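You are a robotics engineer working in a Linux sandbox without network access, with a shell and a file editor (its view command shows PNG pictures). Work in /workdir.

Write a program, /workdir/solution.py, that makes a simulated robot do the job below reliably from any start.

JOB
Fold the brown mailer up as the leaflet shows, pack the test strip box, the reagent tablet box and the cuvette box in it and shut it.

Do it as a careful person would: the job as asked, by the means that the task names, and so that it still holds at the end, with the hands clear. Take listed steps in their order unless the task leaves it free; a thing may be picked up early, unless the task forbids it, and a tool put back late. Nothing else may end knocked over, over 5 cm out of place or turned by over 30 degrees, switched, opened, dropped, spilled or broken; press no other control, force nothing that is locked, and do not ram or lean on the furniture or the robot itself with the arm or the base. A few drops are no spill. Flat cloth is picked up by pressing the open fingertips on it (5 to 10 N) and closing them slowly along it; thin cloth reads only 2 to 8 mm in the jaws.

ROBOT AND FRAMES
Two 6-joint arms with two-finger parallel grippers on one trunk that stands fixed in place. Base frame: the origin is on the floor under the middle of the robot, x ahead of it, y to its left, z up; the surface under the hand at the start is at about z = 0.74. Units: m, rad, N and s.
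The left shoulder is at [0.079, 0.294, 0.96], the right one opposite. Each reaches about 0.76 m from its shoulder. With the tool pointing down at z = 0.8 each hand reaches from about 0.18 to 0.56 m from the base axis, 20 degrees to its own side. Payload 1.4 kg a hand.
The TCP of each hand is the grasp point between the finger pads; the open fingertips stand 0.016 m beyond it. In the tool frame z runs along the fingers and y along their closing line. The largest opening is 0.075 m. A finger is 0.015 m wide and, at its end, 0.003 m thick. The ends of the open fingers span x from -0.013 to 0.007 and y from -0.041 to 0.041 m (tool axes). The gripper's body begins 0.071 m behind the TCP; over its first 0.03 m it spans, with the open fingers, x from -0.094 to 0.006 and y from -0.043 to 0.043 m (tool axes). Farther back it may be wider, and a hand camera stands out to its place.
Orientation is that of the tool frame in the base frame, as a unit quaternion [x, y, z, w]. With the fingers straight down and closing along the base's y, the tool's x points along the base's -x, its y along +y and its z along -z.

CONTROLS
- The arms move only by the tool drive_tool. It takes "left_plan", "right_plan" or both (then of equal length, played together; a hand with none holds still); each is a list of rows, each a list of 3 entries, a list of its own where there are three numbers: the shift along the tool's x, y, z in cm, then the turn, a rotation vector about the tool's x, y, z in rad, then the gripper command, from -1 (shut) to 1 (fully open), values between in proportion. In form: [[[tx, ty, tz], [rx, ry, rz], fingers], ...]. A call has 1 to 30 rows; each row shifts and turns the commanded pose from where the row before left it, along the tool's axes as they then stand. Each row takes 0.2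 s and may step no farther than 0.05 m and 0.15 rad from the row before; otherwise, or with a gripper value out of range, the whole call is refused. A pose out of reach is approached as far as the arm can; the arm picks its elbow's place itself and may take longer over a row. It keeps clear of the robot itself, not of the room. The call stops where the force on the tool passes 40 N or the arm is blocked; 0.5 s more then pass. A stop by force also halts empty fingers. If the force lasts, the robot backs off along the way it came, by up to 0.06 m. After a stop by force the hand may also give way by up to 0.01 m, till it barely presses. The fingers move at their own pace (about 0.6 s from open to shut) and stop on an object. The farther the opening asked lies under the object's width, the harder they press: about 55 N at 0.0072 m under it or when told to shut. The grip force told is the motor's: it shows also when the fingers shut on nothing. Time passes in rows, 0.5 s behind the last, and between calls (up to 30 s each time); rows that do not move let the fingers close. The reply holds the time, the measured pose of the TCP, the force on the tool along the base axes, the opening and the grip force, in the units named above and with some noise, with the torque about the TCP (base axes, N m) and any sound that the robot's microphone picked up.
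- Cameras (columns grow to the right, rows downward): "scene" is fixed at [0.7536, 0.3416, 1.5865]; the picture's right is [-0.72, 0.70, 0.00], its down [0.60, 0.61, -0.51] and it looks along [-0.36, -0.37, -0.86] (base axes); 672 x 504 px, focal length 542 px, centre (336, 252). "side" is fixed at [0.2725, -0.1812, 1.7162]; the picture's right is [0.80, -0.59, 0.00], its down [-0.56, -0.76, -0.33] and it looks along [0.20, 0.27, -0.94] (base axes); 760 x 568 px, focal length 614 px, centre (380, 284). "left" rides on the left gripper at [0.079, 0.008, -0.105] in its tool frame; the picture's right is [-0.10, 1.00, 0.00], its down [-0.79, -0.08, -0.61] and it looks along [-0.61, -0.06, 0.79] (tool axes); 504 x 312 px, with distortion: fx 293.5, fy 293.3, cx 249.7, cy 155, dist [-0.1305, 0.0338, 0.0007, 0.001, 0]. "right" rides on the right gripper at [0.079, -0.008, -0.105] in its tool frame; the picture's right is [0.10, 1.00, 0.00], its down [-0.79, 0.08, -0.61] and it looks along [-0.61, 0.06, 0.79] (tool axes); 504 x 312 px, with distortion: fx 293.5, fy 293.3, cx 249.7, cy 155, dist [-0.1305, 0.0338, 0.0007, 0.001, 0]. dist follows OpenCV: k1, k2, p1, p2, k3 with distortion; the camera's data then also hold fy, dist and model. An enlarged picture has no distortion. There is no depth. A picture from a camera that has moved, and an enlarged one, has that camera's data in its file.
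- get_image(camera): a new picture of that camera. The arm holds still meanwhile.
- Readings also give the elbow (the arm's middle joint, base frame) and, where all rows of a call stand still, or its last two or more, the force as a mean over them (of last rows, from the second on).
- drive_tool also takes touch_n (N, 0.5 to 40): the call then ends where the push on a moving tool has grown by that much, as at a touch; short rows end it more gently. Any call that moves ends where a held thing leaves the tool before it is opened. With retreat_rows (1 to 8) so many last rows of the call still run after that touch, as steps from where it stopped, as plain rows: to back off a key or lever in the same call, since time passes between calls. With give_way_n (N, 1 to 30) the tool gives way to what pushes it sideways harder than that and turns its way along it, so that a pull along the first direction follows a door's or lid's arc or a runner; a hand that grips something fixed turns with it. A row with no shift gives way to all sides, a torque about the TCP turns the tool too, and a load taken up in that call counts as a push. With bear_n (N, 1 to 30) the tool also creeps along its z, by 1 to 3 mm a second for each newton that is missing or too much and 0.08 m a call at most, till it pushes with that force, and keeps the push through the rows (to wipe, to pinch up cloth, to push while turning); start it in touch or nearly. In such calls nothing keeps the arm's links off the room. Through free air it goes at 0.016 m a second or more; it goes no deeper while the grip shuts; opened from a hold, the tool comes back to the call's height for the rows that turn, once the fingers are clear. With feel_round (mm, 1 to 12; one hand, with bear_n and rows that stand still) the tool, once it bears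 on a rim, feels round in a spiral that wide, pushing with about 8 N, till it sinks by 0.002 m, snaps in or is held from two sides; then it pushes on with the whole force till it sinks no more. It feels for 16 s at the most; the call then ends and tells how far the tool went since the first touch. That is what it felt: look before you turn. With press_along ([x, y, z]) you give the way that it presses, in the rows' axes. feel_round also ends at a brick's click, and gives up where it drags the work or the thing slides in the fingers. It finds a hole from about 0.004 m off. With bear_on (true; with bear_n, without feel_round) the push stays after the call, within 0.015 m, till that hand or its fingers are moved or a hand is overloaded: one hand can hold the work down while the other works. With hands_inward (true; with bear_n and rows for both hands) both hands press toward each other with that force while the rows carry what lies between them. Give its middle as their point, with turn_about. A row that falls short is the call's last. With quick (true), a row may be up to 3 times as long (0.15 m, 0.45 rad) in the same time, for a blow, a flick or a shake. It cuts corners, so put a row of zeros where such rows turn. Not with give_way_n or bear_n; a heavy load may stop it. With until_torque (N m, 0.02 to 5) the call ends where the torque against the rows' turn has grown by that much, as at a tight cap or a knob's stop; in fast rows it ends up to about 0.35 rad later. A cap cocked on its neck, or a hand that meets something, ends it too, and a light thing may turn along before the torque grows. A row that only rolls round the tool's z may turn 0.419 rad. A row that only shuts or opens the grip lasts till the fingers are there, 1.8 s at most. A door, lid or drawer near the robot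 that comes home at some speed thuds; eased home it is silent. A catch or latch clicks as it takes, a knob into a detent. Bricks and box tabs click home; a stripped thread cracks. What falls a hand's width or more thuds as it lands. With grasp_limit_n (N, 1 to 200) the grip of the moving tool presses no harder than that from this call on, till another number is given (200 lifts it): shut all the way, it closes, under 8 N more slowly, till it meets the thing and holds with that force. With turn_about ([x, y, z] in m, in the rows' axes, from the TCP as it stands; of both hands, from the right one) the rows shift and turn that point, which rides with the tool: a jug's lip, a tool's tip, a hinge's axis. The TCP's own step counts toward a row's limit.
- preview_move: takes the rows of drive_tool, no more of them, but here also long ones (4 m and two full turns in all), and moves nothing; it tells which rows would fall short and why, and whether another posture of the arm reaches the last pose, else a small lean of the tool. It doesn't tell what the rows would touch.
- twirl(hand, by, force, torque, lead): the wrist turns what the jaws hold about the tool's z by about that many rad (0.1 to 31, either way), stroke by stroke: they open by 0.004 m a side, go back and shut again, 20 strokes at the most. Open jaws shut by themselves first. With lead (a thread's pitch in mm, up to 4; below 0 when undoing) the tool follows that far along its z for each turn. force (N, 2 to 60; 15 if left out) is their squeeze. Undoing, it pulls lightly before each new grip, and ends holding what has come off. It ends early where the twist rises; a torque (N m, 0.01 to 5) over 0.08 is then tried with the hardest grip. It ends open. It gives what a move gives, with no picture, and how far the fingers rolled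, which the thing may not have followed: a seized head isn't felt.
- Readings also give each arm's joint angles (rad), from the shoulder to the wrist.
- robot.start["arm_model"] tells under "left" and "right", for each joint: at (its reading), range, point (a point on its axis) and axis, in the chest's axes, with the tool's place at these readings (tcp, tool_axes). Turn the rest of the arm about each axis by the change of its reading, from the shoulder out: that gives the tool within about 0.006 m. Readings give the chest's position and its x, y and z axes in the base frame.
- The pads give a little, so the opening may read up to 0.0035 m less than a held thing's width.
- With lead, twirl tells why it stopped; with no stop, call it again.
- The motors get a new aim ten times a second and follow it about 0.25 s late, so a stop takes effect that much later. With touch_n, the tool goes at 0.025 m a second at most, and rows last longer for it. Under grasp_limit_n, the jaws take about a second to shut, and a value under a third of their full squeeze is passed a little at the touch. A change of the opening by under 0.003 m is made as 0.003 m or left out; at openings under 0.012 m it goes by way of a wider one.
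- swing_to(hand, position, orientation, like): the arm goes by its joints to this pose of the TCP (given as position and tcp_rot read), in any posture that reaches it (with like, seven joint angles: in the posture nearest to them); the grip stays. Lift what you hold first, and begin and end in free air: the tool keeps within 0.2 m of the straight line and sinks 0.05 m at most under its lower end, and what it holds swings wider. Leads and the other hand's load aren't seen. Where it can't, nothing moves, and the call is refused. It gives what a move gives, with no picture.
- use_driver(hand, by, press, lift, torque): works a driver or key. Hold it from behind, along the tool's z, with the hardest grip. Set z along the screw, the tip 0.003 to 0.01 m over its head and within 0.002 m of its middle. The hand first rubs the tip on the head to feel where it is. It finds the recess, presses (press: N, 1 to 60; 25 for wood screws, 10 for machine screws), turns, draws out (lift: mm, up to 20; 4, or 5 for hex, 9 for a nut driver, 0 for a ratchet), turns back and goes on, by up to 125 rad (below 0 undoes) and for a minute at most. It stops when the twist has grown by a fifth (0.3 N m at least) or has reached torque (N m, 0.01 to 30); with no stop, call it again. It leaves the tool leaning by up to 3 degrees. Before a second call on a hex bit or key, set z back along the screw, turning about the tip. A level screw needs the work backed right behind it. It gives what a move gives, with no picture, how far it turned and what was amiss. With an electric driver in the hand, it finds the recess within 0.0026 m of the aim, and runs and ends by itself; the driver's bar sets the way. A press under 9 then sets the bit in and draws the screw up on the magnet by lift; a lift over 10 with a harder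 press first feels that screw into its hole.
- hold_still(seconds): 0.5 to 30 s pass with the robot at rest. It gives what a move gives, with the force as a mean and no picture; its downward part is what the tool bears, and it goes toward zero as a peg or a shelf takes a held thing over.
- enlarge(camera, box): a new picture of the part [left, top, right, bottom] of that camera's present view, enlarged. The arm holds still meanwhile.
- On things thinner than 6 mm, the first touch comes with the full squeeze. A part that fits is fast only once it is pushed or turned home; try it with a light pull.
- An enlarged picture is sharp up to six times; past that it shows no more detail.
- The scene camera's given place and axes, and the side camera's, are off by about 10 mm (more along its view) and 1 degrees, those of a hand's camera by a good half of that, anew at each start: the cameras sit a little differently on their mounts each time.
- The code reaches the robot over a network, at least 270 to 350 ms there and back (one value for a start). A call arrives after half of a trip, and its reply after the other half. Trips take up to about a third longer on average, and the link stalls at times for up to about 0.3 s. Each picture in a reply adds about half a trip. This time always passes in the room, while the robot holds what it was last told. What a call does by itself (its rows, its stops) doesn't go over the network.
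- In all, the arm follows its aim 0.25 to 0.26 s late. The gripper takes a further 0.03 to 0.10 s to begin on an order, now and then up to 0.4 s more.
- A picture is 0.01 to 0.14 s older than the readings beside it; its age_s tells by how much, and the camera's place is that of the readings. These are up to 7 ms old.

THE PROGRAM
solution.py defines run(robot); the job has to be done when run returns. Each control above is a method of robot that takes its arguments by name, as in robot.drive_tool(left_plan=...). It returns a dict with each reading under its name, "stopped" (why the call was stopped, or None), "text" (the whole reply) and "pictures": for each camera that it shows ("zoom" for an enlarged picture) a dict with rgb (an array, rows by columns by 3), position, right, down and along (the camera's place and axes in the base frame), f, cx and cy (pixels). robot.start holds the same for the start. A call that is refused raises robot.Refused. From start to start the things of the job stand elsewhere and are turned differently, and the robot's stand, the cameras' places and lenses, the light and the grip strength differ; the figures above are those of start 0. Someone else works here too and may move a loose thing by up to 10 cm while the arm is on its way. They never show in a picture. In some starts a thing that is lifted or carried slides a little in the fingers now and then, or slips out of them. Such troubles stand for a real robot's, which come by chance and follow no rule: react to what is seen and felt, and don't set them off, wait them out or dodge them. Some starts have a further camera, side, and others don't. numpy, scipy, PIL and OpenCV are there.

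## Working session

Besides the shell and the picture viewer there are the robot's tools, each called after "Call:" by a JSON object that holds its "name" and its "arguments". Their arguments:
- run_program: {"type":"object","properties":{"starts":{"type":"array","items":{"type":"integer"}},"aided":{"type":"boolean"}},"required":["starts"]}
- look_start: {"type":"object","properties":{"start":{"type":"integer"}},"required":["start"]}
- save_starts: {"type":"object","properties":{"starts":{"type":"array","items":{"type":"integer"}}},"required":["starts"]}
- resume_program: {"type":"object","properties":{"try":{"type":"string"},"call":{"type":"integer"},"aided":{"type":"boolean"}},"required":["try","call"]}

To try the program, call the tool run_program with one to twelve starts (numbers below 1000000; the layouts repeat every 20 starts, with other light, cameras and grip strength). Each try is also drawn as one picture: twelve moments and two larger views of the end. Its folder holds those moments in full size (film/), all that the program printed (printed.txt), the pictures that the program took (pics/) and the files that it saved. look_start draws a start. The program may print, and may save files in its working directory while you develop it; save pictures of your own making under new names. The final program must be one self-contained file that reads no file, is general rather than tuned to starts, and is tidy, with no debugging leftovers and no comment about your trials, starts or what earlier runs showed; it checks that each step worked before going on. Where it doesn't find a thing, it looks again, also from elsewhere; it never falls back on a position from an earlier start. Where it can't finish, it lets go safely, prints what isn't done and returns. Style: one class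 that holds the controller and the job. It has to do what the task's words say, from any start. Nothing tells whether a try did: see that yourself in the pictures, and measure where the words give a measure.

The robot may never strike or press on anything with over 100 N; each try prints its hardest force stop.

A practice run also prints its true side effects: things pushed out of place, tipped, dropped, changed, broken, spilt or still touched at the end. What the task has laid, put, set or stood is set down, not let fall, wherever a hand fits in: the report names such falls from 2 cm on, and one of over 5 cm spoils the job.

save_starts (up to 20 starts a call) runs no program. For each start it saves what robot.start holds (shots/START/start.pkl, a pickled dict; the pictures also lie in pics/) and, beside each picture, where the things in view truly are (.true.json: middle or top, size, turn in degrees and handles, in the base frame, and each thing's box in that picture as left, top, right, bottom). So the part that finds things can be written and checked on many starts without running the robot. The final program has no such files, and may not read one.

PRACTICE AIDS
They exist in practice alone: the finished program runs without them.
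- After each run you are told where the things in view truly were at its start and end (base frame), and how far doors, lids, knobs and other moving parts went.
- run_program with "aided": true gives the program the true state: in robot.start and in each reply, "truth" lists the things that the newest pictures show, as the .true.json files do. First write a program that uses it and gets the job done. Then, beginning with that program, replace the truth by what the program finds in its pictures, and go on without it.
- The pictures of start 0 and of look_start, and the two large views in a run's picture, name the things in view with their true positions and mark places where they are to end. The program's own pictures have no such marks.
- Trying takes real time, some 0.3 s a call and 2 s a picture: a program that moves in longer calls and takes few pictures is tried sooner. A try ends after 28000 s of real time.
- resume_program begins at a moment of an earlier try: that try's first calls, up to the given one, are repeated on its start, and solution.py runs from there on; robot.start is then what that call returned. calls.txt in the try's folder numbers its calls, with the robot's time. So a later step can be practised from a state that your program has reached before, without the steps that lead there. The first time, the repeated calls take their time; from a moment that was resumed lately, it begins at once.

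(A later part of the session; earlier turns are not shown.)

```bash
cd /workdir; for s in 103 105; do grep -B8 '^X.*force on' runs/083_start$s/log.txt | grep -v '^X' | cut -c1-170; done; grep -E 'shut:' runs/083_start76/log.txt | tail -7 | cut -c1-150; grep '^S' runs/083_start76/log.txt | tail -1;  for d in runs/083*; do grep -B1 -A0 'wait' $d/log.txt | grep 'shut:' | head -1 | cut -c1-100 | sed -e "s/^/${d:5} /"; grep '^S' $d/log.txt | tail -1 | grep -oE ' lid=[^ ]*'; done | paste - -
```

```text
  #367 roll_over:1313 |r [-10 -93  52] e[-3.7 -3.9 -2.8] F[-2 -2  7] g42.2 > ri=17 rt=90 ro=82
  #368 roll_over:1313 |r [-11 -88  25] e[-5.  -9.3 -3.1] F[-3 -3  2] g46.2 > ri=48 rt=98 ro=89
  #369 roll_over:1313 |r [-10 -88  18] e[-4.3 -9.2 -2.3] F[-1 -1  2] g46.2 > ri=52
  #370 snap_in:1318 |r [ -9 -86  21] e[-2.6  0.3 -1. ] F[ 1  2 -3] g32.6 > ri=54
  #371 snap_in:1320 |r [ -8 -90  22] e[-2.1  2.5 -1.2] F[-2 -1 -2] g21.8 > ri=69 rt=93
  #372 snap_in:1320 |r [ -8 -92  22] e[-2.3  1.  -0.7] F[ 0 -1 -1] g17.0 > ri=87 rt=81
  #373 snap_in:1320 |r [ -8 -95  23] e[-1.8 -1.5 -0.4] F[1 2 4] g12.2 > ri=104 rt=71 TH=1
  #376 snap_in:1327 |r [ -8 -97  22] e[-2.4 -2.6 -0.6] F[-1 -1  0] g8.9 > rt=76 ro=90 V=-2
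  #332 snap_in:1320 |l [-7 90 24] e[-1.1 -2.7  1.4] F[ 2 -2 -1] g13.7 > lt=73 li=99
  #333 snap_in:1320 |l [-6 92 24] e[-0.4 -0.9  1.1] F[-3 -4  4] g12.5 > lt=70 li=106
  #334 snap_in:1327 |l [-6 93 24] e[-0.5 -1.4  1. ] F[ 2 -1  2] g8.6 > li=109 lo=90
  #335 snap_in:1327 |l [-7 94 22] e[-1.3 -0.1  0.2] F[ 0 -1 16] g8.6 > 
  #336 snap_in:1327 |l [-8 95 21] e[-2.2  0.5  0.8] F[-7  1 24] g8.6 > lt=72
  #337 snap_in:1327 |l [-11  97  16] e[-5.4  2.8 -1.1] F[-5  0 26] g8.6 > 
  #338 snap_in:1327 |l [-12  97  14] e[-6.4  3.4  0.2] F[-6  0 34] g9.0 > lt=76 li=104
  #341 snap_in:1327 |l [-5 93 23] e[ 1.2 -0.8 11.6] F[-2  0  4] g9.0 > lt=81 li=99 U=4
--
  #375 snap_in:1320 |r [ -6 -91  23] e[-0.1  1.8  0.1] F[-2  0  0] g14.0 > rt=74 ri=98
  #376 snap_in:1320 |r [ -6 -92  23] e[0.3 0.5 0.3] F[1 4 2] g12.1 > rt=70 ri=106
  #377 snap_in:1327 |r [ -6 -94  23] e[-0.4  0.3  0.3] F[2 1 2] g8.6 > rt=73 ri=107
  #378 snap_in:1327 |r [ -7 -94  22] e[-1.3 -0.4 -0.2] F[ 1  1 13] g8.6 > 
  #379 snap_in:1327 |r [ -8 -95  20] e[-2.  -1.   0.3] F[-3 -3 23] g8.6 > ro=90
  #380 snap_in:1327 |r [-11 -97  17] e[-5.1 -2.6 -0.1] F[-2 -2 26] g9.0 > 
  #381 snap_in:1327 |r [-12 -99  14] e[-6.1 -4.9 -0.3] F[-6 -2 30] g9.0 > rt=76 ri=104
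  #384 snap_in:1327 |r [ -5 -94  22] e[ 1.4 -0.  11.2] F[0 0 3] g9.0 > rt=80 ri=100 U=2
  #588 shut:1411 |r [-30  17  88] e[12.7  2.1  6.1] F[2 2 2] g31.5 > 
  #589 shut:1414 |r [-32  15  82] e[ 3.3 -0.2  1. ] F[-1 -1  3] g37.6 > lid=67 flap=104
  #590 shut:1414 |r [-36  15  79] e[ 1.9 -0.2  0.8] F[0 2 4] g37.6 > lid=74 flap=102
  #591 shut:1414 |r [-37  15  73] e[ 2.2 -0.3 -0.6] F[-1 -2  2] g37.6 > lid=81 flap=97
  #592 shut:1414 |r [-37  14  69] e[ 2.8 -1.  -0.7] F[-2 -1  2] g37.6 > lid=86 flap=94
  #593 shut:1414 |r [-37  14  67] e[ 2.5 -1.  -0.2] F[-3 -1  2] g37.6 > lid=88 flap=92
  #595 shut:1418 |l [ 91 220 100] e[ 0.7 -0.4 -0. ] F[1 2 0] g0.0 |r [ -70 -104  169] e[-0.7  1.5  0.9] F[ 2  1 -1] g37.6 > 
S #607 [379.1   6.3   0.6] err [ 1.   0.1 -0.5] ro=90 rfe=90 rt=81 ri=98 front=89 li=99 rbe=90 lt=80 lo=90 back=91 lfe=90 lbe=90 lw=89 rw=90 lid=88(92) flap=92(85)
083_start100   #616 shut:1414 |r [-39  13  64] e[ 0.7 -1.9 -3.4] F[-2 -1  1] g38.4 > lid=91 flap=88	 lid=91(88)
083_start101   #566 shut:1414 |r [-38  14  65] e[ 1.6 -1.4 -2.5] F[-2  0  2] g38.2 > lid=91 flap=89	 lid=91(88)
083_start102   #590 shut:1414 |r [-37  13  65] e[ 2.4 -1.6 -2.5] F[-2 -2  3] g38.0 > lid=91 flap=88	 lid=91
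083_start103   #602 shut:1414 |r [-38  14  65] e[ 1.6 -1.2 -1.9] F[-2  1  3] g37.7 > lid=90 flap=89	 lid=90
083_start104   #555 shut:1414 |r [-37  14  65] e[ 2.4 -1.3 -2.6] F[-4 -2  2] g37.8 > lid=91 flap=89	 lid=91(88)
083_start105   #604 shut:1414 |r [-38  14  65] e[ 2.  -0.9 -1.9] F[-3  0  2] g39.0 > lid=90 flap=90	 lid=90
083_start108   #590 shut:1414 |r [-37  13  65] e[ 2.6 -2.1 -2.6] F[-2 -1  2] g37.8 > lid=91 flap=89	 lid=91(88)
083_start111   #616 shut:1414 |r [-37  14  65] e[ 2.7 -1.1 -2.2] F[-1 -1  2] g37.5 > lid=91 flap=89	 lid=91
083_start115   #593 shut:1414 |r [-39  14  65] e[ 0.8 -1.4 -2.1] F[-3 -1  4] g38.9 > lid=91 flap=88	 lid=91
083_start119   #574 shut:1414 |r [-37  13  64] e[ 2.3 -1.7 -3.2] F[-4 -2  1] g38.3 > lid=91 flap=88	 lid=91(88)
083_start70   #545 shut:1414 |r [-39  14  65] e[ 1.  -1.1 -2.3] F[-2 -1  3] g38.1 > lid=90 flap=89	 lid=90
083_start76   #593 shut:1414 |r [-37  14  67] e[ 2.5 -1.  -0.2] F[-3 -1  2] g37.6 > lid=88 flap=92	 lid=88(92)
```

```bash
cd /workdir; grep -HE "carry.*(left the tool|slid)|slipped out" runs/0[5-8]*/log.txt | sed -e 's/runs.//' -e 's/.log.txt:/ /' | cut -c1-200; echo; grep -H -B1 -E "^X let_go (Slipped|.*slipped out)" runs/0[5-8]*/log.txt | grep carry | sed -e 's/runs.//' -e 's/.log.txt-/ /' | cut -c1-150; echo; grep -hE 'carry:' runs/083*/log.txt runs/079*/log.txt | wc -l; grep -h 'B inside' runs/083*/log.txt runs/079*/log.txt | grep -vE 'true \[ *-?[0-9.]+ +-?[0-9]{3}' | awk '{print $3,$(NF-3),$(NF-2),$(NF-1)}' | tr -d '[]' | sort | awk '{printf "%s; ", $0}' | cut -c1-2500
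```

```text
076_start64   #382 carry:979 |l [453 317  35] e[ 79.  306.8  26.4] F[0 0 1] g0.0 > 
079_start73   #396 carry:996 |l [438 343  36] e[ 64.3 335.   27.2] F[ 1 -1  0] g0.0 > 

263
cb -0.3 -53.1 -180.7; cb -2.1 -53.8 0.7; cb -2.3 -56.2 -0.9; cb -2.5 -53.8 0.3; cb -52.3 -180. ; cb -55.1 1. ; cb -55.5 -1. ; cb -56.2 176. ; cb 0.1 -53.5 0.2; cb 0.2 -55.6 179.7; cb 0.4 -53.4 0.5; cb 0.4 -54.4 179.7; cb 0.5 -55.3 -0.6; cb 0.7 -55.4 -0.8; cb 1. -54.9 179.2; cb 1.2 -55. -180.1; cb 1.4 -50.4 -179.4; cb 1.9 -54.6 -0.1; cb 2.2 -53.4 -0.8; cb 2.3 -56.2 -0.5; cb 3.4 -53.4 178.1; cb 3.5 -56.4 -1.4; rtb -0. 180. ; rtb 0.4 180. ; rtb 1.5 1. ; rtb 2. 2.1 0.1; rtb 2.1 1.6 -0.7; rtb 3. 1.6 0.6; rtb 3.5 -0.5 -179.8; rtb 3.7 0.5 179.7; rtb 3.7 1.2 0.1; rtb 3.8 0.8 -0.7; rtb 4.1 0.1 0.4; rtb 4.3 0.1 -1.3; rtb 4.6 0. 179.5; rtb 4.7 1. -0.4; rtb 4.9 -1. -0.8; rtb 5.1 1. -0.8; rtb 5.4 0.3 179.7; rtb 6. 0.9 179.8; rtb 6.9 0.1 179.9; rtb 7.1 2.3 0.2; rtb 7.1 2.9 -0.3; rtb 7.5 1.6 -0.6; tsb 1.5 55.4 -0.7; tsb 1.6 55. -0.1; tsb 1.8 53.9 179.2; tsb 2.3 52.3 179.7; tsb 2.4 54.3 179.5; tsb 3. 53.1 -1.3; tsb 3.1 54.8 -179.3; tsb 3.2 54. 179.5; tsb 3.7 55. 0.7; tsb 4. 53.4 -179.9; tsb 4. 54.1 179.4; tsb 4. 54.3 178.7; tsb 4.6 55. 0.7; tsb 4.7 55.3 -180.7; tsb 4.9 54.1 -0.8; tsb 5. 54.4 -180.6; tsb 5. 54.4 -180.8; tsb 5.1 55. -178.8; tsb 5.9 55. -0.1; tsb 52.3 1. ; tsb 52.8 179. ; tsb 54.9 -1. ; 
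```

```bash
cd /workdir; sed -n 215,348p p2_vision.py
```

```text
def silhouette(view, frames):
    """The mailer's outline in a view: panel numbers, points in their panels, pixels, outward normals."""
    height, width = view['rgb'].shape[:2]
    mask = np.zeros((height * 4, width * 4), np.uint8)
    parts = []
    for number, (name, (points, ways, solid)) in enumerate(RIMS.items()):
        rot = view['rot'] @ frames[name][0]
        shift = view['rot'] @ (frames[name][1] - view['eye'])
        seen = points @ rot.T + shift
        hull = np.r_[seen, solid @ rot.T + shift]
        hull = hull[hull[:, 2] > 15]
        if len(hull) > 2:
            corners = np.clip((to_pixels(view, hull) + 0.5) * 4, -2e4, 2e4).astype(np.int32)
            cv2.fillConvexPoly(mask, cv2.convexHull(corners), 1)
        parts.append((np.full(len(points), number), points, seen, seen + 0.5 * ways @ rot.T))
    numbers, points, seen, ahead = map(np.concatenate, zip(*parts))
    pixels = to_pixels(view, seen)
    along = to_pixels(view, ahead) - pixels
    normals = along[:, ::-1] * [1, -1] / (np.linalg.norm(along, axis=1, keepdims=True) + 1e-9)

    def covered(distance):
        return sample(mask, ((pixels + normals * distance + 0.5) * 4 - 0.5)[None])[0] > 0

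    normals[covered(2) & ~covered(-2)] *= -1
    keep = (seen[:, 2] > 20) & (pixels > 5).all(1) & (pixels < [width - 6, height - 6]).all(1)
    keep &= ~covered(0.7) & ~covered(3) & ~covered(5) & covered(-2) & covered(-5)
    return numbers[keep], points[keep], pixels[keep], normals[keep]


def covered_card(views, place, folds):
    """How many more pixels of card than of table the mailer would cover in the views."""
    solids = [RIMS[name][2] @ rot.T + shift for name, (rot, shift) in placed_frames(place, folds).items()]
    corners, ends, total = np.concatenate(solids), np.cumsum([len(solid) for solid in solids])[:-1], 0
    for view in views:
        seen = (corners - view['eye']) @ view['rot'].T
        pixels = np.clip(to_pixels(view, seen) * 8, -2e5, 2e5).astype(np.int32)
        brown = view['brown'][::2, ::2]
        mask = np.zeros(brown.shape, np.uint8)
        for panel, ahead in zip(np.split(pixels, ends), np.split(seen[:, 2] > 15, ends)):
            if ahead.sum() > 2:
                cv2.fillConvexPoly(mask, cv2.convexHull(panel[ahead]), 1, shift=4)
        total += 4 * brown[mask > 0].sum()
    return total


def rough_fit(views, place, folds, creases=()):
    """Tries the creases' angles and the place, one at a time, for what covers the card best."""
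    def state(x):
        return place + x[:3], {**folds, **{name: folds.get(name, 0) + x[3 + k] for k, name in enumerate(creases)}}

    def score(x):
        return covered_card(views, *state(x)) - len(views) * (4 * np.abs(x[:3]).sum() + np.abs(x[3:]).sum())

    x = np.zeros(3 + len(creases))
    for step in (8, 4, 2):
        for k, unit in enumerate(np.eye(len(x))):
            if k < 3:
                changes = np.arange(-4, 5) * step * (0.4 if k == 2 else 1)
            else:
                name = creases[k - 3]
                angles = np.arange(-40 if name.endswith(('ear', 'wing')) else 0, 125, 2 * step)
                changes = np.r_[0, angles - folds.get(name, 0) - x[k]]
            x = max((x + change * unit for change in changes), key=score)
    return state(x)


def wide_fit(views, place, folds):
    """The place, within a hand's breadth of this one, at which the mailer covers the card best."""
    changes = itertools.product(range(-120, 121, 30), range(-120, 121, 30), range(-60, 61, 15))
    return max((place + change for change in changes), key=lambda moved: covered_card(views, moved, folds))


def card_edges(brown, pixels, normals, reach):
    """How far along each normal the card gives way to the table, and where it clearly does."""
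    steps = np.arange(-reach - 4, reach + 4.1, 0.5)
    profile = sample(brown, pixels[:, None] + normals[:, None] * steps[None, :, None])
    sums = np.cumsum(np.pad(profile, ((0, 0), (1, 0))), 1)
    at, rows = np.arange(8, len(steps) - 8), np.arange(len(pixels))
    inside, outside = (sums[:, at] - sums[:, at - 8]) / 8, (sums[:, at + 1] - sums[:, at + 9]) / 8
    score = np.where((inside > 0.35) & (outside > 0.35), inside + outside - 0.3 * (steps[at] / reach) ** 2, -9)
    best = score.argmax(1)
    near = profile[rows[:, None], at[best][:, None] + np.arange(-3, 4)]
    return steps[at[best]] + 0.25 * near.sum(1), score[rows, best] > 0.8


def fit_mailer(views, place, folds, place_doubt, fold_doubts=None, camera_doubt=(0.2, 0.7), reach=30):
    """Moves the mailer, its creases and the cameras, each within its doubt, till the outline fits."""
    names = list(fold_doubts or {})
    doubt = np.r_[place_doubt, [fold_doubts[name] for name in names],
                  np.tile(np.repeat([np.radians(camera_doubt[0]), camera_doubt[1]], 3), len(views))]
    first = 3 + len(names)

    def state(z):
        x = z * doubt
        bent = {**folds, **{name: folds.get(name, 0) + x[3 + k] for k, name in enumerate(names)}}
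        return place + x[:3], bent, [nudged(view, x[first + 6 * k:][:6]) for k, view in enumerate(views)]

    def misses(z):
        where, bent, cameras = state(z)
        rots, shifts = map(np.array, zip(*placed_frames(where, bent).values()))
        return np.concatenate([
            ((project(camera, np.einsum('nij,nj->ni', rots[numbers], points) + shifts[numbers]) - found)
             * normals).sum(1) for camera, (numbers, points, found, normals) in zip(cameras, matches)])

    z = np.zeros(len(doubt))
    for span in [s for s in (48, 36, 24, 16, 10, 6) if s <= reach * 1.2] + [4, 3, 3]:
        where, bent, cameras = state(z)
        frames, matches, expected = placed_frames(where, bent), [], 0
        for camera in cameras:
            numbers, points, pixels, normals = silhouette(camera, frames)
            if len(pixels):
                offset, clear = card_edges(camera['brown'], pixels, normals, span)
                expected += (sample(camera['hidden'], pixels[None]) == 0).sum()
            else:
                offset, clear = np.zeros(0), np.zeros(0, bool)
            matches.append((numbers[clear], points[clear], (pixels + normals * offset[:, None])[clear],
                            normals[clear]))
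        if sum(len(match[0]) for match in matches) < 12:
            return None
        miss = misses(z)
        slope = np.stack([(misses(z + 1e-3 * e) - miss) / 1e-3 for e in np.eye(len(z))], 1)
        for k in range(5):
            scale = max(span / (3 + 1.5 * k), 0.7)
            weight = 0.25 / (scale ** 2 + miss ** 2)
            information = slope.T @ (slope * weight[:, None]) + np.eye(len(z))
            step = -np.linalg.solve(information, slope.T @ (weight * miss) + z)
            z, miss = z + step, miss + slope @ step
    where, bent, cameras = state(z)
    return {'place': where, 'folds': bent, 'views': cameras, 'count': (np.abs(miss) < 1.5).sum(), 'expected': expected,
            'spread': np.linalg.inv(information) * np.outer(doubt, doubt)}
```

```bash
cd /workdir && wc -l p1_geom.py p2_vision.py p3_ctrl.py p4_job.py dev.py exp.py && cat build.sh && ls -d */ | head -30
```

```text
  228 p1_geom.py
  361 p2_vision.py
  321 p3_ctrl.py
  569 p4_job.py
  103 dev.py
    2 exp.py
 1584 total
#!/bin/bash
cd /workdir; cat p1_geom.py p2_vision.py p3_ctrl.py p4_job.py dev.py ${1:-exp.py} > solution.py; python3 -m py_compile solution.py
__pycache__/
old/
pics/
runs/
shots/
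start0/
v/
```

```bash
cd /workdir && cat p4_job.py
```

```text
    def get_ready(self):
        """Finds the blank, calibrates both arms on it and measures the free table."""
        views = [self.view_of(name, picture) for name, picture in self.robot.start['pictures'].items()]
        for posture in OVERVIEW:
            score, self.place = find_blank(views + self.look_from([posture], place=BASE) + [self.look('scene')])
            if score > 0.3 and any(self.calibrate() < most for most in (4, 5, 9)):
                self.free_depth = free_depth(self.look_from(OVERVIEW[:2], place=BASE), self.place)
                return
            views = []
        raise Trouble('the flat blank was not found')

    # ---- The small boxes

    def side_of(self, place):
        return 'left' if place[1] > 0 else 'right'

    def in_mailer_frame(self, place):
        return np.r_[(about(Z, -self.place[2]) @ (place - self.place))[:2], place[2] - self.place[2]]

    def rest(self):
        with contextlib.suppress(Interrupted):
            self.move(**{hand: stance(hand, *WATCH[0]) for hand in HANDS}, place=self.viewpoint())

    def close_look(self, name, place):
        """The place of a box as seen from close above, or None if it is not about there."""
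        hand, used = self.side_of(place), 0
        for least in (0.85, 0.78, 0.7):
            stations = (backed(self.box_grip(place, SIDE[hand] * heading, lean, OPEN), 115)
                        for lean in (-17, 0, -33, 15, -45) for heading in (0, -45, 45, -90))
            for station in list(itertools.islice(filter(partial(self.can_reach, hand), stations), used + 1))[-1:]:
                with contextlib.suppress(Interrupted):
                    self.drive(hand, [station] * 2, place=BASE)
            score, seen = next(((score, seen) for score, seen in find_boxes(self.look(hand), name)
                                if score > 0.6 and np.linalg.norm((seen - place)[:2]) < 130), (0, place))
            in_middle = np.linalg.norm((seen - place)[:2]) < 25
            if in_middle and score > least:
                return seen
            place, used = seen, used + in_middle
        return None

    def search(self):
        """For each box the likely places on the table, the likeliest first."""
        self.rest()
        views = self.look_from(SEARCH, place=BASE)
        self.rest()
        self.free_sides, places = free_sides(views), {}
        for name in BOXES:
            found = [(score, place) for view in views for score, place in find_boxes(view, name)
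                     if score > 0.55 and (place[0] < self.free_depth - 15 or abs(place[1]) > 240)]
            places[name] = [place for _, place in distinct(found)]
        return places

    def locate(self, name):
        """Looks for a box where it was last, then all over the table."""
        guesses = [self.boxes[name]] if name in self.boxes else []
        for _ in range(3):
            for guess in guesses[:4]:
                place = self.close_look(name, guess)
                if place is not None:
                    self.boxes[name] = place
                    return place
            found = self.search()
            self.boxes = {**{key: places[0] for key, places in found.items() if places}, **self.boxes}
            guesses = found[name]
        raise Trouble(f'the {name} was not found')

    def box_grip(self, place, heading, lean, opening=0, lift=0):
        """The station that holds a box across its width, with the wrist leaning along its length."""
        yaw = about(Z, heading)
        return np.array([*place[:2], 6 + lift]) + yaw @ U * lean / 4, yaw @ attitude(0, lean, 0), opening

    def grips(self, hand, place, leans):
        """The headings and leans at which a hand can take a box."""
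        heading = (place[2] + 90) % 180 - 90
        return [(turned, lean) for lean in leans for turned in (heading, heading - np.copysign(180, heading))
                if all(self.can_reach(hand, self.box_grip(place, turned, lean, lift=lift)) for lift in (0, 70))]

    def pick_up(self, hand, name, heading, lean):
        place, width = self.boxes[name], BOXES[name][1]
        self.drive(hand, [self.box_grip(place, heading, lean, width + 24, lift) for lift in (70, 25, 0)],
                   place=BASE, step=25)
        self.drive(hand, [self.box_grip(place, heading, lean)] * 6, place=BASE, grasp_limit_n=16)
        if abs(self.gap(hand) - width) > 5:
            raise Interrupted(f'the {name} was missed')

    def carry(self, hand, name, way, place):
        """Carries a box along these stations and sets it down at the last."""
        try:
            self.drive(hand, way, place=place, step=25)
        finally:
            self.boxes[name] = np.r_[self.pose(hand, BASE)[0][:2], 0]
        width = self.gap(hand)
        if width < BOXES[name][1] - 6:
            raise Interrupted(f'the {name} slipped out')
        loose = (*way[-1][:2], width + 6)
        self.drive(hand, [loose] * 3 + [shifted(loose, 25 * Z), shifted(loose, [-5, 0, 90])], place=place,
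                   step=25, grasp_limit_n=200)

    def slide_nearer(self, name):
        """Slides a box that cannot be gripped where it lies toward the middle of the hand's reach."""
        place = self.boxes[name]
        hand, top = self.side_of(place), np.r_[place[:2], BOXES[name][2] - 1]
        way = np.r_[430 - place[0], SIDE[hand] * 330 - place[1], 0]
        way *= min(1, 100 / np.linalg.norm(way))
        for heading, lean in itertools.product((-90, 0), (0, -20, 15, -35, 28, -50)):
            tool = attitude(SIDE[hand] * heading, lean, 0)
            if all(self.can_reach(hand, (tip, tool)) for tip in (top, top + 45 * Z, top + way)):
                self.drive(hand, [(top + z * Z, tool, 0) for z in (45, 6, 1)], place=BASE, step=25)
                self.drive(hand, [(tip, tool, 0, -6 * Z) for tip in (top, top + way, top + way)]
                           + [(top + way + z * Z, tool, 0) for z in (3, 45)], place=BASE, step=12)
                self.boxes[name] = place + way
                return
        raise Trouble(f'the {name} is out of reach')

    def park(self, name, tried=0):
        """Moves a box to a free spot at the side of the table, with its length along x."""
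        place = self.boxes[name]
        hand = self.side_of(place)
        others = [other[:2] for key, other in self.boxes.items() if key != name]
        spots = [np.array([x, SIDE[hand] * PARKED, 0]) for x in (380, 490, 430, 350, 460, 520, 335, 550)]
        leans = np.roll((-17, 0, -33, 15), -(tried // 2))
        plans = ((grip, spot) for grip in self.grips(hand, place, leans) for spot in spots
                 if all(np.linalg.norm(spot[:2] - other) > 92 for other in others)
                 and (0, grip[1]) in self.grips(hand, spot, grip[1:]))
        grip, spot = next(plans, (None, None))
        if not grip:
            return self.slide_nearer(name)
        self.pick_up(hand, name, *grip)
        self.carry(hand, name, [self.box_grip(place, *grip, lift=30), self.box_grip(spot, 0, grip[1], lift=30),
                                self.box_grip(spot, 0, grip[1], lift=6), self.box_grip(spot, 0, grip[1])], BASE)

    def clear_work_area(self):
        """Makes sure that no box lies where the blank or the hands will pass."""
        for name in BOXES:
            for tried in range(7):
                if abs(self.locate(name)[1]) > PARKED - 35:
                    break
                try:
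                    self.park(name, tried)
                except Interrupted:
                    self.let_go()
            else:
                raise Trouble(f'the {name} could not be moved aside')
        self.rest()

    def put_in(self, name, slot, tries):
        place = self.locate(name)
        hand = self.side_of(place)
        grip = next(iter(self.grips(hand, place, [-33])), None)
        if next(tries) == 3 or not grip:
            return self.park(name)
        self.pick_up(hand, name, *grip)
        rot, tilt = frame_of(self.place)[0], about(U, slot / 6)

        def over(v, lift, tilted=np.eye(3)):
            tip, tool, _ = self.box_grip((4, v), 0, -33, lift=lift)
            return rot @ tip + [*self.place[:2], 0], rot @ tilted @ tool, 0

        beside = SIDE[hand] * 200
        self.carry(hand, name, [self.box_grip(place, *grip, lift=30), over(beside, 30), over(beside * 0.8, 88),
                                *(over(slot, lift + abs(slot) / 18, tilt) for lift in (85, 30, 12, CARD))], BASE)

    def is_packed(self, name):
        u, v, _ = self.in_mailer_frame(self.boxes[name])
        return abs(u) < 60 and abs(v) < 130 and max(share_inside(view, name, self.place) for view in self.views) > 0.35

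    # ---- The front and back walls

    def drag(self, goal, u, v):
        """Slides the mailer to goal under the fingertips, which press on it at u and at v on each side."""
        count = int(max(np.linalg.norm((goal - self.place)[:2]) / 10, abs(goal[2] - self.place[2]) / 4)) + 2
        ways, ends = {}, {}
        for hand, k in SIDE.items():
            path = [about(Z, place[2]) @ [u, k * v, 2] + [place[0], place[1], 0]
                    for place in np.linspace(self.place, goal, count)]
            tool = about(Z, (self.place[2] + goal[2]) / 2) @ attitude(k * 60, -6, k * 10)
            push = 12 * (0.35 * (path[-1] - path[0]) / (np.linalg.norm(path[-1] - path[0]) + 1) - Z)
            ways[hand] = ([(path[0] + z * Z, tool, 0) for z in (60, 6, 1)] + [(path[0], tool, 0, -12 * Z)]
                          + [(tip, tool, 0, push) for tip in path])
            ends[hand] = ways[hand][-1]
        self.move(**ways, place=BASE)
        short = {hand: (ends[hand][0] - self.pose(hand, BASE)[0]) * [1, 1, 0] for hand in HANDS}
        self.move(**{hand: [(tip + 1.5 * short[hand], tool, 0, push)] * 2 + [(tip, tool, 0, -12 * Z)]
                     + [(tip + z * Z, tool, 0) for z in (2, 50)] for hand, (tip, tool, _, push) in ends.items()},
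                  place=BASE)
        self.place = goal

    def bring_to(self, least, most):
        """Sets the mailer straight in front of the robot, with its middle between these x."""
        def there():
            (x, y, yaw), slack = self.place, next(slacks)
            return least - slack < x < most + slack and abs(y) < 15 + slack and abs(yaw) < 4.5 + slack

        slacks, spot = iter((0, 0, 1, 2, 4, 6)), (80, 120) if self.folds['back'] < 5 else (-10, 135)
        self.attempt(partial(self.drag, np.array([max(most - 8, (least + most) / 2), 0, 0]), *spot), there, tries=5)

    def prise(self, wall, squeezes):
        """Lifts a flat wall a little: one finger holds its crease down, the other takes its edge up."""
        outward = U if wall == 'back' else -U

        def lever(angle, span=56, press=32, share=0.0, opening=0):
            rot, shift = panel_frames({wall: angle})[wall]
            tool = rot @ turn(np.cross(Z, outward) * 3 / span) @ attitude(-90)
            across, force = closing_line(tool, rot @ outward), -press * Z
            edge = rot @ ((115.5 if opening else 112.5) * outward + 104 * V) + shift
            return (edge - 1.2 * Z - across * span / 2, tool, opening,
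                    np.r_[force, np.cross(across * span * (share - 0.5), force)])

        down, up = self.holder(0, 0, attitude(0, 0, -38), 24)
        ready = lever(0, 64, 0, opening=64)
        self.move([shifted(ready, 40 * Z), shifted(ready, 12 * Z)], down[0])
        self.move(right=down[:-1])
        self.drive('left', [shifted(ready, 4 * Z), shifted(ready, 1.5 * Z), lever(0, 64, share=0.35, opening=64)], step=5)
        self.drive('left', [lever(0, 57, share=0.25)] * 6, grasp_limit_n=next(squeezes))
        for angle in (5, 10, 15, 20, 26, 32, 38, 38, 38, 26, 15):
            if self.gap('left') < 48:
                raise Interrupted(f'the {wall} wall slipped from the finger')
            self.drive('left', lever(angle), spin=4)
        loose = lever(15, 62, 0, opening=self.gap('left') + 7)
        self.move([(*lever(15)[:2], loose[2], -20 * Z)] * 2 + [loose], down[-1], grasp_limit_n=200)
        for _ in range(3):  # rocking frees a finger that is wedged in the slit beside the ear
            self.drive('left', [(backed(loose, distance)[0], about(U, rock) @ loose[1])
                                for rock, distance in ((0, 3), (12, 4), (-12, 6), (12, 8), (0, 14))], spin=6)
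            if self.reading['left_wrist_force'][2] > -6:
                break
        self.drive('left', backed(loose, 50))
        self.move(right=up)

    def holder(self, u, v, tool, press, pull=0):
        """The stations that bring shut fingertips down to hold the card, and those that lift them."""
        on = (np.array([u, v, 2.0]), tool, 0)
        return ([backed(on, 50), shifted(on, 6 * Z), shifted(on, Z), (*on, -press / 2 * Z), (*on, [pull, 0, -press])],
                [shifted(on, 2 * Z), shifted(on, 10 * Z), backed(on, 50)])

    def lift_back(self):
        """Takes the lid's left wing between the open fingers and swings the back wall half up."""
        def fork(angle, push=0, out=0):
            tool, rot = about(-V, 15 + angle / 4) @ attitude(0, 0, 60), about(-V, angle)
            edge = [54, 138.5 + out, CARD / 2] + rot @ [131, 0, -CARD / 2]
            return (edge + 16 * tool[:, 2] - 6 * tool[:, 0] + 15 * closing_line(tool, Z), tool, 30,
                    push * rot @ [0, -0.4, 1])

        down, up = self.holder(-5, -30, attitude(90, -20, -30), 20)
        start = self.folds['back'] - 2.5
        self.move(stance('left', (140, 190, 90), (-45, 0, 30), 30), down[0])
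        self.move(fork(start, out=35), down)
        self.move(fork(start), step=15)
        self.move([fork(angle, 2.2) for angle in np.linspace(start + 9, 110, 10)], step=20)
        self.wait(4)
        self.move([fork(angle) for angle in (95, 80, 65, 55)] + [fork(55, out=60)], step=20)
        self.move(right=up)

    def overfold_front(self):
        """Pushes the front wall so far over that it springs back to upright."""
        def stick(angle, push=0, off=0, over=10):
            tool = attitude(np.interp(angle, [90, 140], [90, 125]), -18, -25)
            radius, over = np.interp(angle, [90, 115], [60, 50]), np.interp(angle, [90, 120], [over, 0])
            tip = [-54, -28, CARD / 2] + about(V, angle) @ [-radius, 0, -CARD / 2]
            return tip + over * tool[:, 2] - (4 + off) * U, tool, 0, push * about(V, max(angle, 45)) @ Z

        down, up = self.holder(30, -26, attitude(-90, 8, 30), 26, -3)
        start = max(self.folds['front'] - 7, 10)
        self.move(down[0], shifted(stick(start, off=8), 50 * Z))
        self.move(down, stick(start, off=8))
        self.move(right=[stick(start, 7.5)] * 3, step=8)
        self.move(right=[stick(angle, 7.5) for angle in (20, 30, 45, 60, 72) if angle > start], step=8)
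        for push in (7.5, 9.5, 11.5):  # the finger may go deeper only once the wall is steep
            if self.pose('right')[0][0] < -82:
                self.move(right=[stick(72, push, over=9)] * 2)
        self.move(right=[stick(angle, 6 if angle < 125 else 7.5, over=18)
< truncated lines 272-290 >
...  self.move([stick(angle, 220, -32, 37, 25, 1) for angle in np.linspace(start + 3, 88, 3)], step=20)
        self.move([stick(100, 220, -15, 25, 25, 1.4), stick(112, 195, 0, 20, 0, 1.5), stick(125, 140, 0, 20, 0, 2.1),
                   stick(135, 85, 0, 20, 0, 3.5)], step=15)
        self.move([stick(angle, 70, 0, 20, 0, 7) for angle in (143, 147, 147)], step=5)
        self.wait(6)
        self.move([stick(135, 85, 0, 20), stick(125, 140, 0, 20), stick(110, 195, 0, 20), stick(95, 220, -20, 30, 20),
                   stick(80, 220, -30, 35, 15), stick(80, 220, -30, 35, -25)], step=25)
        self.move(stance('left', (40, 170, 260), (-45, -10, 30)), up)

    def raise_wall(self, wall, span, action, least, outcome, tries=3):
        """Sets the mailer within this span of x and works on a wall till it stands at least so steep."""
        def lift():
            self.bring_to(*span)
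            action()
        self.attempt(lift, lambda: self.folds[wall] > least, outcome, tries=tries)

    # ---- The ears and the side walls

    def vise(self, hand, opening=0, press=0, wall=None, tilt=0):
        """The station of a hand that pinches the front wall; tilt raises the mailer's far side so much."""
        k = SIDE[hand]
        bend = about(V, (self.folds['front'] if wall is None else wall) - 90)
        tip = [-54, k * 54, CARD / 2] + bend @ (32 * Z)
        pivot = k * (98 if self.folds[hand + ' outer'] > 45 else 228) * V
        roll = about(U, -k * np.degrees(tilt / (abs(pivot[1]) + 228)))
        return roll @ (tip - pivot) + pivot, roll @ bend @ attitude(-k * 90, 0, k * 36), opening, -press * Z

    @contextlib.contextmanager
    def front_wall_held(self, hand):
        wide = self.vise(hand, 36)
        self.drive(hand, [backed(wide, 70), backed(wide, 35), wide])
        self.drive(hand, [self.vise(hand)] * 4)
        if not self.pinches_card(hand):
            raise Interrupted('the front wall was missed')
        self.drive(hand, [self.vise(hand, wall=88, press=press) for press in (5, 14)])
        self.folds['front'] = 88
        yield
        loose = self.vise(hand, 30, wall=87)
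        self.drive(hand, [self.vise(hand, wall=88), loose, loose, backed(loose, 80)])

    @contextlib.contextmanager
    def lid_held(self, hand, wall=90, press=0):
        """Pinches the lid from the side, over its wing, and holds it in line with the back wall."""
        def jaws(opening, angle=wall, press=0):
            bend = about(V, 90 - angle)
            tip, tool = stance(hand, (0, 72, 117), (-90, 0, 70))[:2]
            return [54, 0, CARD / 2] + bend @ tip, bend @ tool, opening, -press * Z

        found = self.folds['back'] + self.folds['lid'] / 2
        wide = jaws(40, found)
        self.drive(hand, [shifted(backed(wide, 110), [-40, 0, 20]), backed(wide, 100), backed(wide, 40), wide])
        self.drive(hand, [jaws(0, found)] * 4)
        if not self.pinches_card(hand):
            raise Interrupted('the lid was missed')
        self.drive(hand, jaws(0, press=press))
        self.folds['lid'] = 0
        yield
        self.drive(hand, [jaws(0)] + [jaws(24)] * 3 + [backed(jaws(24), 100)])

    def fold_ear(self, hand, wall):
        name = f'{hand} {wall} ear'
        u, angles = (88, (80, -30, 33)) if wall == 'back' else (-88, (72, 2, 30))
        tool = stance(hand, 0, angles)[1]

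        def stick(angle, off=5, push=0):
            tip, inward = on_panel(name, [u, SIDE[hand] * 133, -off], {**self.folds, name: angle})
            return tip, tool, 0, push * inward

        start = min(self.folds[name], 40)
        behind = stick(start, 26)
        self.drive(hand, [backed(behind, 90), backed(behind, 40), behind])
        self.drive(hand, [stick(angle, push=2.8) for angle in np.linspace(start, 142, 12)], step=12)
        self.wait(5)
        self.drive(hand, [stick(angle) for angle in (120, 100, 80, 62)] + [backed(stick(62), 90)], step=20)

    def fold_in(self, hand, wall):
        """Folds an ear in while the other hand keeps the ear's wall from giving way."""
        def fold():
            with self.lid_held(other, 87, 4) if wall == 'back' else self.front_wall_held(other):
                self.fold_ear(hand, wall)

        name, other = f'{hand} {wall} ear', OTHER[hand]
        self.attempt(fold, lambda: self.folds[name] >= 55, {name: 86})

    def nudge_back_wall(self, hand):
        """Pushes the back wall upright from behind, so that its ear lies low."""
        def stick(u, v, z, push=0):
            return stance(hand, (u, v, z), (0, 0, 58), 0, -push * U)

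        self.drive(hand, [stick(60, 200, 90), stick(92, 150, 50), stick(92, 80, 38)])
        self.drive(hand, [stick(66, 80, 40, 2), stick(60, 80, 40, 5), stick(60, 80, 40, 5)], step=10)
        self.drive(hand, [stick(80, 80, 40), stick(80, 170, 60)])

    def astride(self, hand, v, z, opening=0, press=0, lean=0):
        return stance(hand, (-6, v, z), (0, -28, lean), opening, -press * Z)

    def roll_over(self, hand):
        """Stands a side wall up and rolls its inner wall over the ears, ending astride of both."""
        k, other, way = SIDE[hand], OTHER[hand], []
        for v, z, lean_u, lean_v, opening, push_v, push_z in SIDE_ROLL:
            tool = about(U, -k * lean_v) @ attitude(0, lean_u, 0)
            way.append(([-6, k * v, z] + k * tool[:, 1] * opening / 2, tool, opening, [0, k * push_v, push_z]))
        if not self.side_is_up(other):
            self.nudge_back_wall(hand)
        if self.folds[hand + ' outer'] < 15:
            self.move(**{hand: [shifted(way[0], [0, k * 45, 62]), shifted(way[0], [0, k * 45, 2])],
                         other: [self.vise(other, wall=90), self.vise(other, wall=92, tilt=40)]})
        else:
            self.drive(hand, [shifted(way[0], [0, k * 45, 62]), shifted(way[0], [0, k * 45, 2])])
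        self.drive(hand, way[0])
        self.drive(other, [self.vise(other, wall=90), self.vise(other, wall=91, press=15)], step=5)
        self.drive(hand, way[1:6], step=15)
        for part in (way[6:8], way[8:10], way[10:12], way[12:]):
            self.drive(hand, part, step=10)

    def snap_in(self, hand):
        """Squeezes the inner wall against the outer one, then draws it down till its tabs click home."""
        astride = partial(self.astride, hand)
        self.drive(hand, [astride(86, 22, 32)] * 2)
        for squeeze, lean in ((18, 0), (22, 3), (26, 6), (31, 8), (37, 10), (45, 10)):
            self.drive(hand, [astride(93, 23, lean=lean)] * 6, grasp_limit_n=squeeze)
            if self.gap(hand) < 11 + 0.4 * lean:
                break
        else:
            raise Interrupted('the inner wall would not go in')
        for z, press in ((23, 0), (22, 10), (20, 16), (17, 20), (14, 22), (11, 22)):
            if self.clicks < 2:
                self.drive(hand, [astride(94, z, 0, press)] * 2)
        self.drive(hand, [astride(94, self.pose(hand)[0][2] + 2)] * 2)
        self.drive(hand, [astride(94, 14, 20)] * 2, grasp_limit_n=200)
        self.drive(hand, backed(astride(95, 10, 22), 100))

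    def side_is_up(self, hand):
        return self.folds[hand + ' outer'] > 75  # by itself it would spring half open

    def fold_side(self, hand):
        def fold():
            with self.front_wall_held(OTHER[hand]):
                self.survey(hands=[hand])
                if self.side_is_up(hand):
                    self.drive(hand, [backed(self.astride(hand, 90, 22, 36), distance) for distance in (90, 0)])
                else:
                    self.clicks = 0
                    self.roll_over(hand)
                self.snap_in(hand)
            self.folds.update({f'{hand} back ear': 90, f'{hand} front ear': 90, 'back': 90})

        self.clicks = 0
        locked, sprung = ({f'{hand} {part}': angle for part, angle in zip(('outer', 'top', 'inner'), angles)}
                          for angles in ((90, 80, 99), (51, 54, 40)))
        self.attempt(fold, lambda: self.side_is_up(hand) and self.clicks > 0, locked, sprung)
        self.folds.update(locked)

    # ---- The lid

    def fold_flap(self):
        def stick(angle, off=5, push=0):
            tip, inward = on_panel('flap', [263, 0, -off], {**self.folds, 'flap': angle})
            lean = np.interp(angle, [0, 90, 130], [-5, -20, -35])
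            return tip - 5 * U, attitude(90, lean, -45), 0, push * inward

        with self.lid_held('left'):
            start = np.clip(self.folds['flap'] - 10, 0, 30)
            behind = stick(start, 25)
            self.drive('right', [shifted(behind, [-30, -120, 30]), backed(behind, 45), behind])
            self.sweep('right', partial(stick, push=5.5), start, 110, self.rider('left', [54, 0, 167]))
            self.wait(5)
            self.drive('right', [stick(angle) for angle in (97, 80, 63, 47)] + [backed(stick(47), 90)], step=20)
            self.drive('right', stance('right', (20, 210, 200), (0, 0, 48)))

    def fold_wing(self, hand):
        def stick(angle, off=5, push=0):
            tip, inward = on_panel(name, [163, SIDE[hand] * 124, -off], {**self.folds, name: angle})
            lean = np.interp(angle, [0, 60, 150], [10, 0, -14])
            return tip, stance(hand, 0, (78, lean, 50))[1], 0, push * inward

        name = hand + ' wing'
        with self.front_wall_held(OTHER[hand]):
            self.survey(hands=[hand])
            start = min(self.folds[name], 40)
            behind, drift = stick(start, 22), self.rider(OTHER[hand], [54, SIDE[hand] * 87, 110])
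            self.drive(hand, [backed(behind, 110), backed(behind, 45), behind])
            self.drive(hand, [stick(angle, push=4.5) for angle in np.linspace(start, 135, 11)], step=12)
            self.sweep(hand, partial(stick, push=4), 135, 160, drift)
            self.wait(5)
            self.drive(hand, [stick(angle) for angle in (120, 100, 80, 62)] + [backed(stick(62), 90)], step=20)

    def shut(self):
        """Brings the lid down in the open fingers, tucks the flap in and presses the lid home."""
        def cradle(lid, flap, along, lean, push_u=0, push_z=0, slack=0):
            folds, tool = {'back': 90, 'lid': lid, 'flap': flap}, attitude(90, lean, -25)
            across, on_flap = closing_line(tool, U), on_panel('flap', [220 + along, 15, 0], folds)[0]
            corner, inward = on_panel('lid', [220, 0, 0], folds)
            opening = (corner - on_flap) @ inward / (across @ inward) + slack
            return on_flap + across * opening / 2 + 2.5 * Z, tool, opening, [push_u, 0, push_z]

        def presser(lid, lean, push_u=0):
            tool, tip = attitude(90, lean, -25), on_panel('lid', [190, 15, -1], {'back': 90, 'lid': lid})[0]
            return tip - 19 * closing_line(tool, U) + 2.5 * Z, tool, 38, [push_u, 0, -6]

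        def backstop(u=60, v=15, z=42, push=0):
            return stance('left', (u, v, z), (0, 0, 58), 0, -push * U)

        first = cradle(0, 100, 22, -4, 0, -7, 5)
        self.move([backstop(70, 230, 90), backstop(95, 150, 50), backstop(85), backstop(65)],
                  [([-40, -110, 230], *first[1:3]), shifted(first, [0, -10, 40]), shifted(first, 22 * Z)])
        for station in (first, *(cradle(lid, max(101 - lid, 74), 22, -4, push_u, push_z) for lid, push_u, push_z in (
                (5, -1.5, -8), (12, -1.5, -7), (20, -1, -5.5), (30, -0.8, -4), (40, -0.5, -3.5)))):
            with contextlib.suppress(Slipped):
                self.move(right=station, step=5)
        self.move(backstop(push=0.5))
        self.guide('right', [cradle(*tuck) for tuck in TUCK])
        for press in ((74, -22, 2), (80, -8), (86, 3), (90, 8), (92.5, 9)):
            with contextlib.suppress(Slipped):
                self.move(right=[presser(*press)] * 2, step=4)
        self.wait(6)
        self.pressed_home = self.pose('right')[0][2] < 70.5
        last = presser(92, 9)
        self.move([backstop(90, 60, 45), backstop(90, 220, 100)],
                  [shifted(last, 8 * Z), shifted(last, [-30, -120, 100])], step=15)
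        self.wait(3)
        self.folds.update({'left wing': 90, 'right wing': 90, 'flap': 85})

    # ---- The job

    def steps(self):
        """The job's steps in their order, each with what it does."""
        def farthest():
            return min(362, self.free_depth - 292)

        def prise(wall):
            most = farthest() if wall == 'back' else 366
            self.raise_wall(wall, (most - 29, most), partial(self.prise, wall, itertools.cycle((25, 21, 27))), 8,
                            {'back': 14, 'floor': 13} if wall == 'back' else {'front': 14}, 6)

        def lift_back():
            self.raise_wall('back', (farthest() - 37, farthest() + 8), self.lift_back, 40,
                            {'back': 51, 'floor': 0, 'left wing': 10})

        def until(action, crease, least, outcome):
            return partial(self.attempt, action, lambda: self.folds[crease] > least, outcome)

        yield 'find the mailer', self.get_ready
        yield 'make room for folding', self.clear_work_area
        yield 'prise the back wall up', partial(prise, 'back')
        yield 'lift the back wall', lift_back
        yield 'prise the front wall up', partial(prise, 'front')
        yield 'fold the front wall', partial(self.raise_wall, 'front', (386, 402), self.overfold_front, 75,
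                                             {'front': 88, 'left front ear': -12, 'right front ear': -12})
        yield 'fold the back wall', until(self.overfold_back, 'back', 74,
                                          {'back': 87, 'front': 72, 'left back ear': -12, 'right back ear': -12})
        for wall in ('front', 'back'):
            for hand in HANDS:
                yield f'fold the {hand} {wall} ear in', partial(self.fold_in, hand, wall)
        for hand in HANDS:
            yield f'roll the {hand} wall', partial(self.fold_side, hand)
        for name, slot in zip(BOXES, (53, 0, -53)):
            yield f'pack the {name}', partial(self.attempt, partial(self.put_in, name, slot, itertools.count()),
                                              partial(self.is_packed, name), tries=6)
        yield 'fold the flap', until(self.fold_flap, 'flap', 45, {'flap': 64})
        for hand in HANDS:
            wing = hand + ' wing'
            yield f'fold the {wing}', until(partial(self.fold_wing, hand), wing, 60, {wing: 88})
        yield 'shut the lid', partial(self.attempt, self.shut, lambda: self.pressed_home and self.folds['lid'] > 82,
                                      {'lid': 90})

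    def do_job(self):
        steps = list(self.steps())
        for number, (text, step) in enumerate(steps):
            try:
                step()
            except (Trouble, self.robot.Refused) as trouble:
                self.let_go()
                print(f'Could not {text}: {trouble}. Not done:', ', '.join(text for text, _ in steps[number:]))
                return
        print('The mailer is folded, packed and shut.')


def run(robot):
    MailerPacker(robot).do_job()
```

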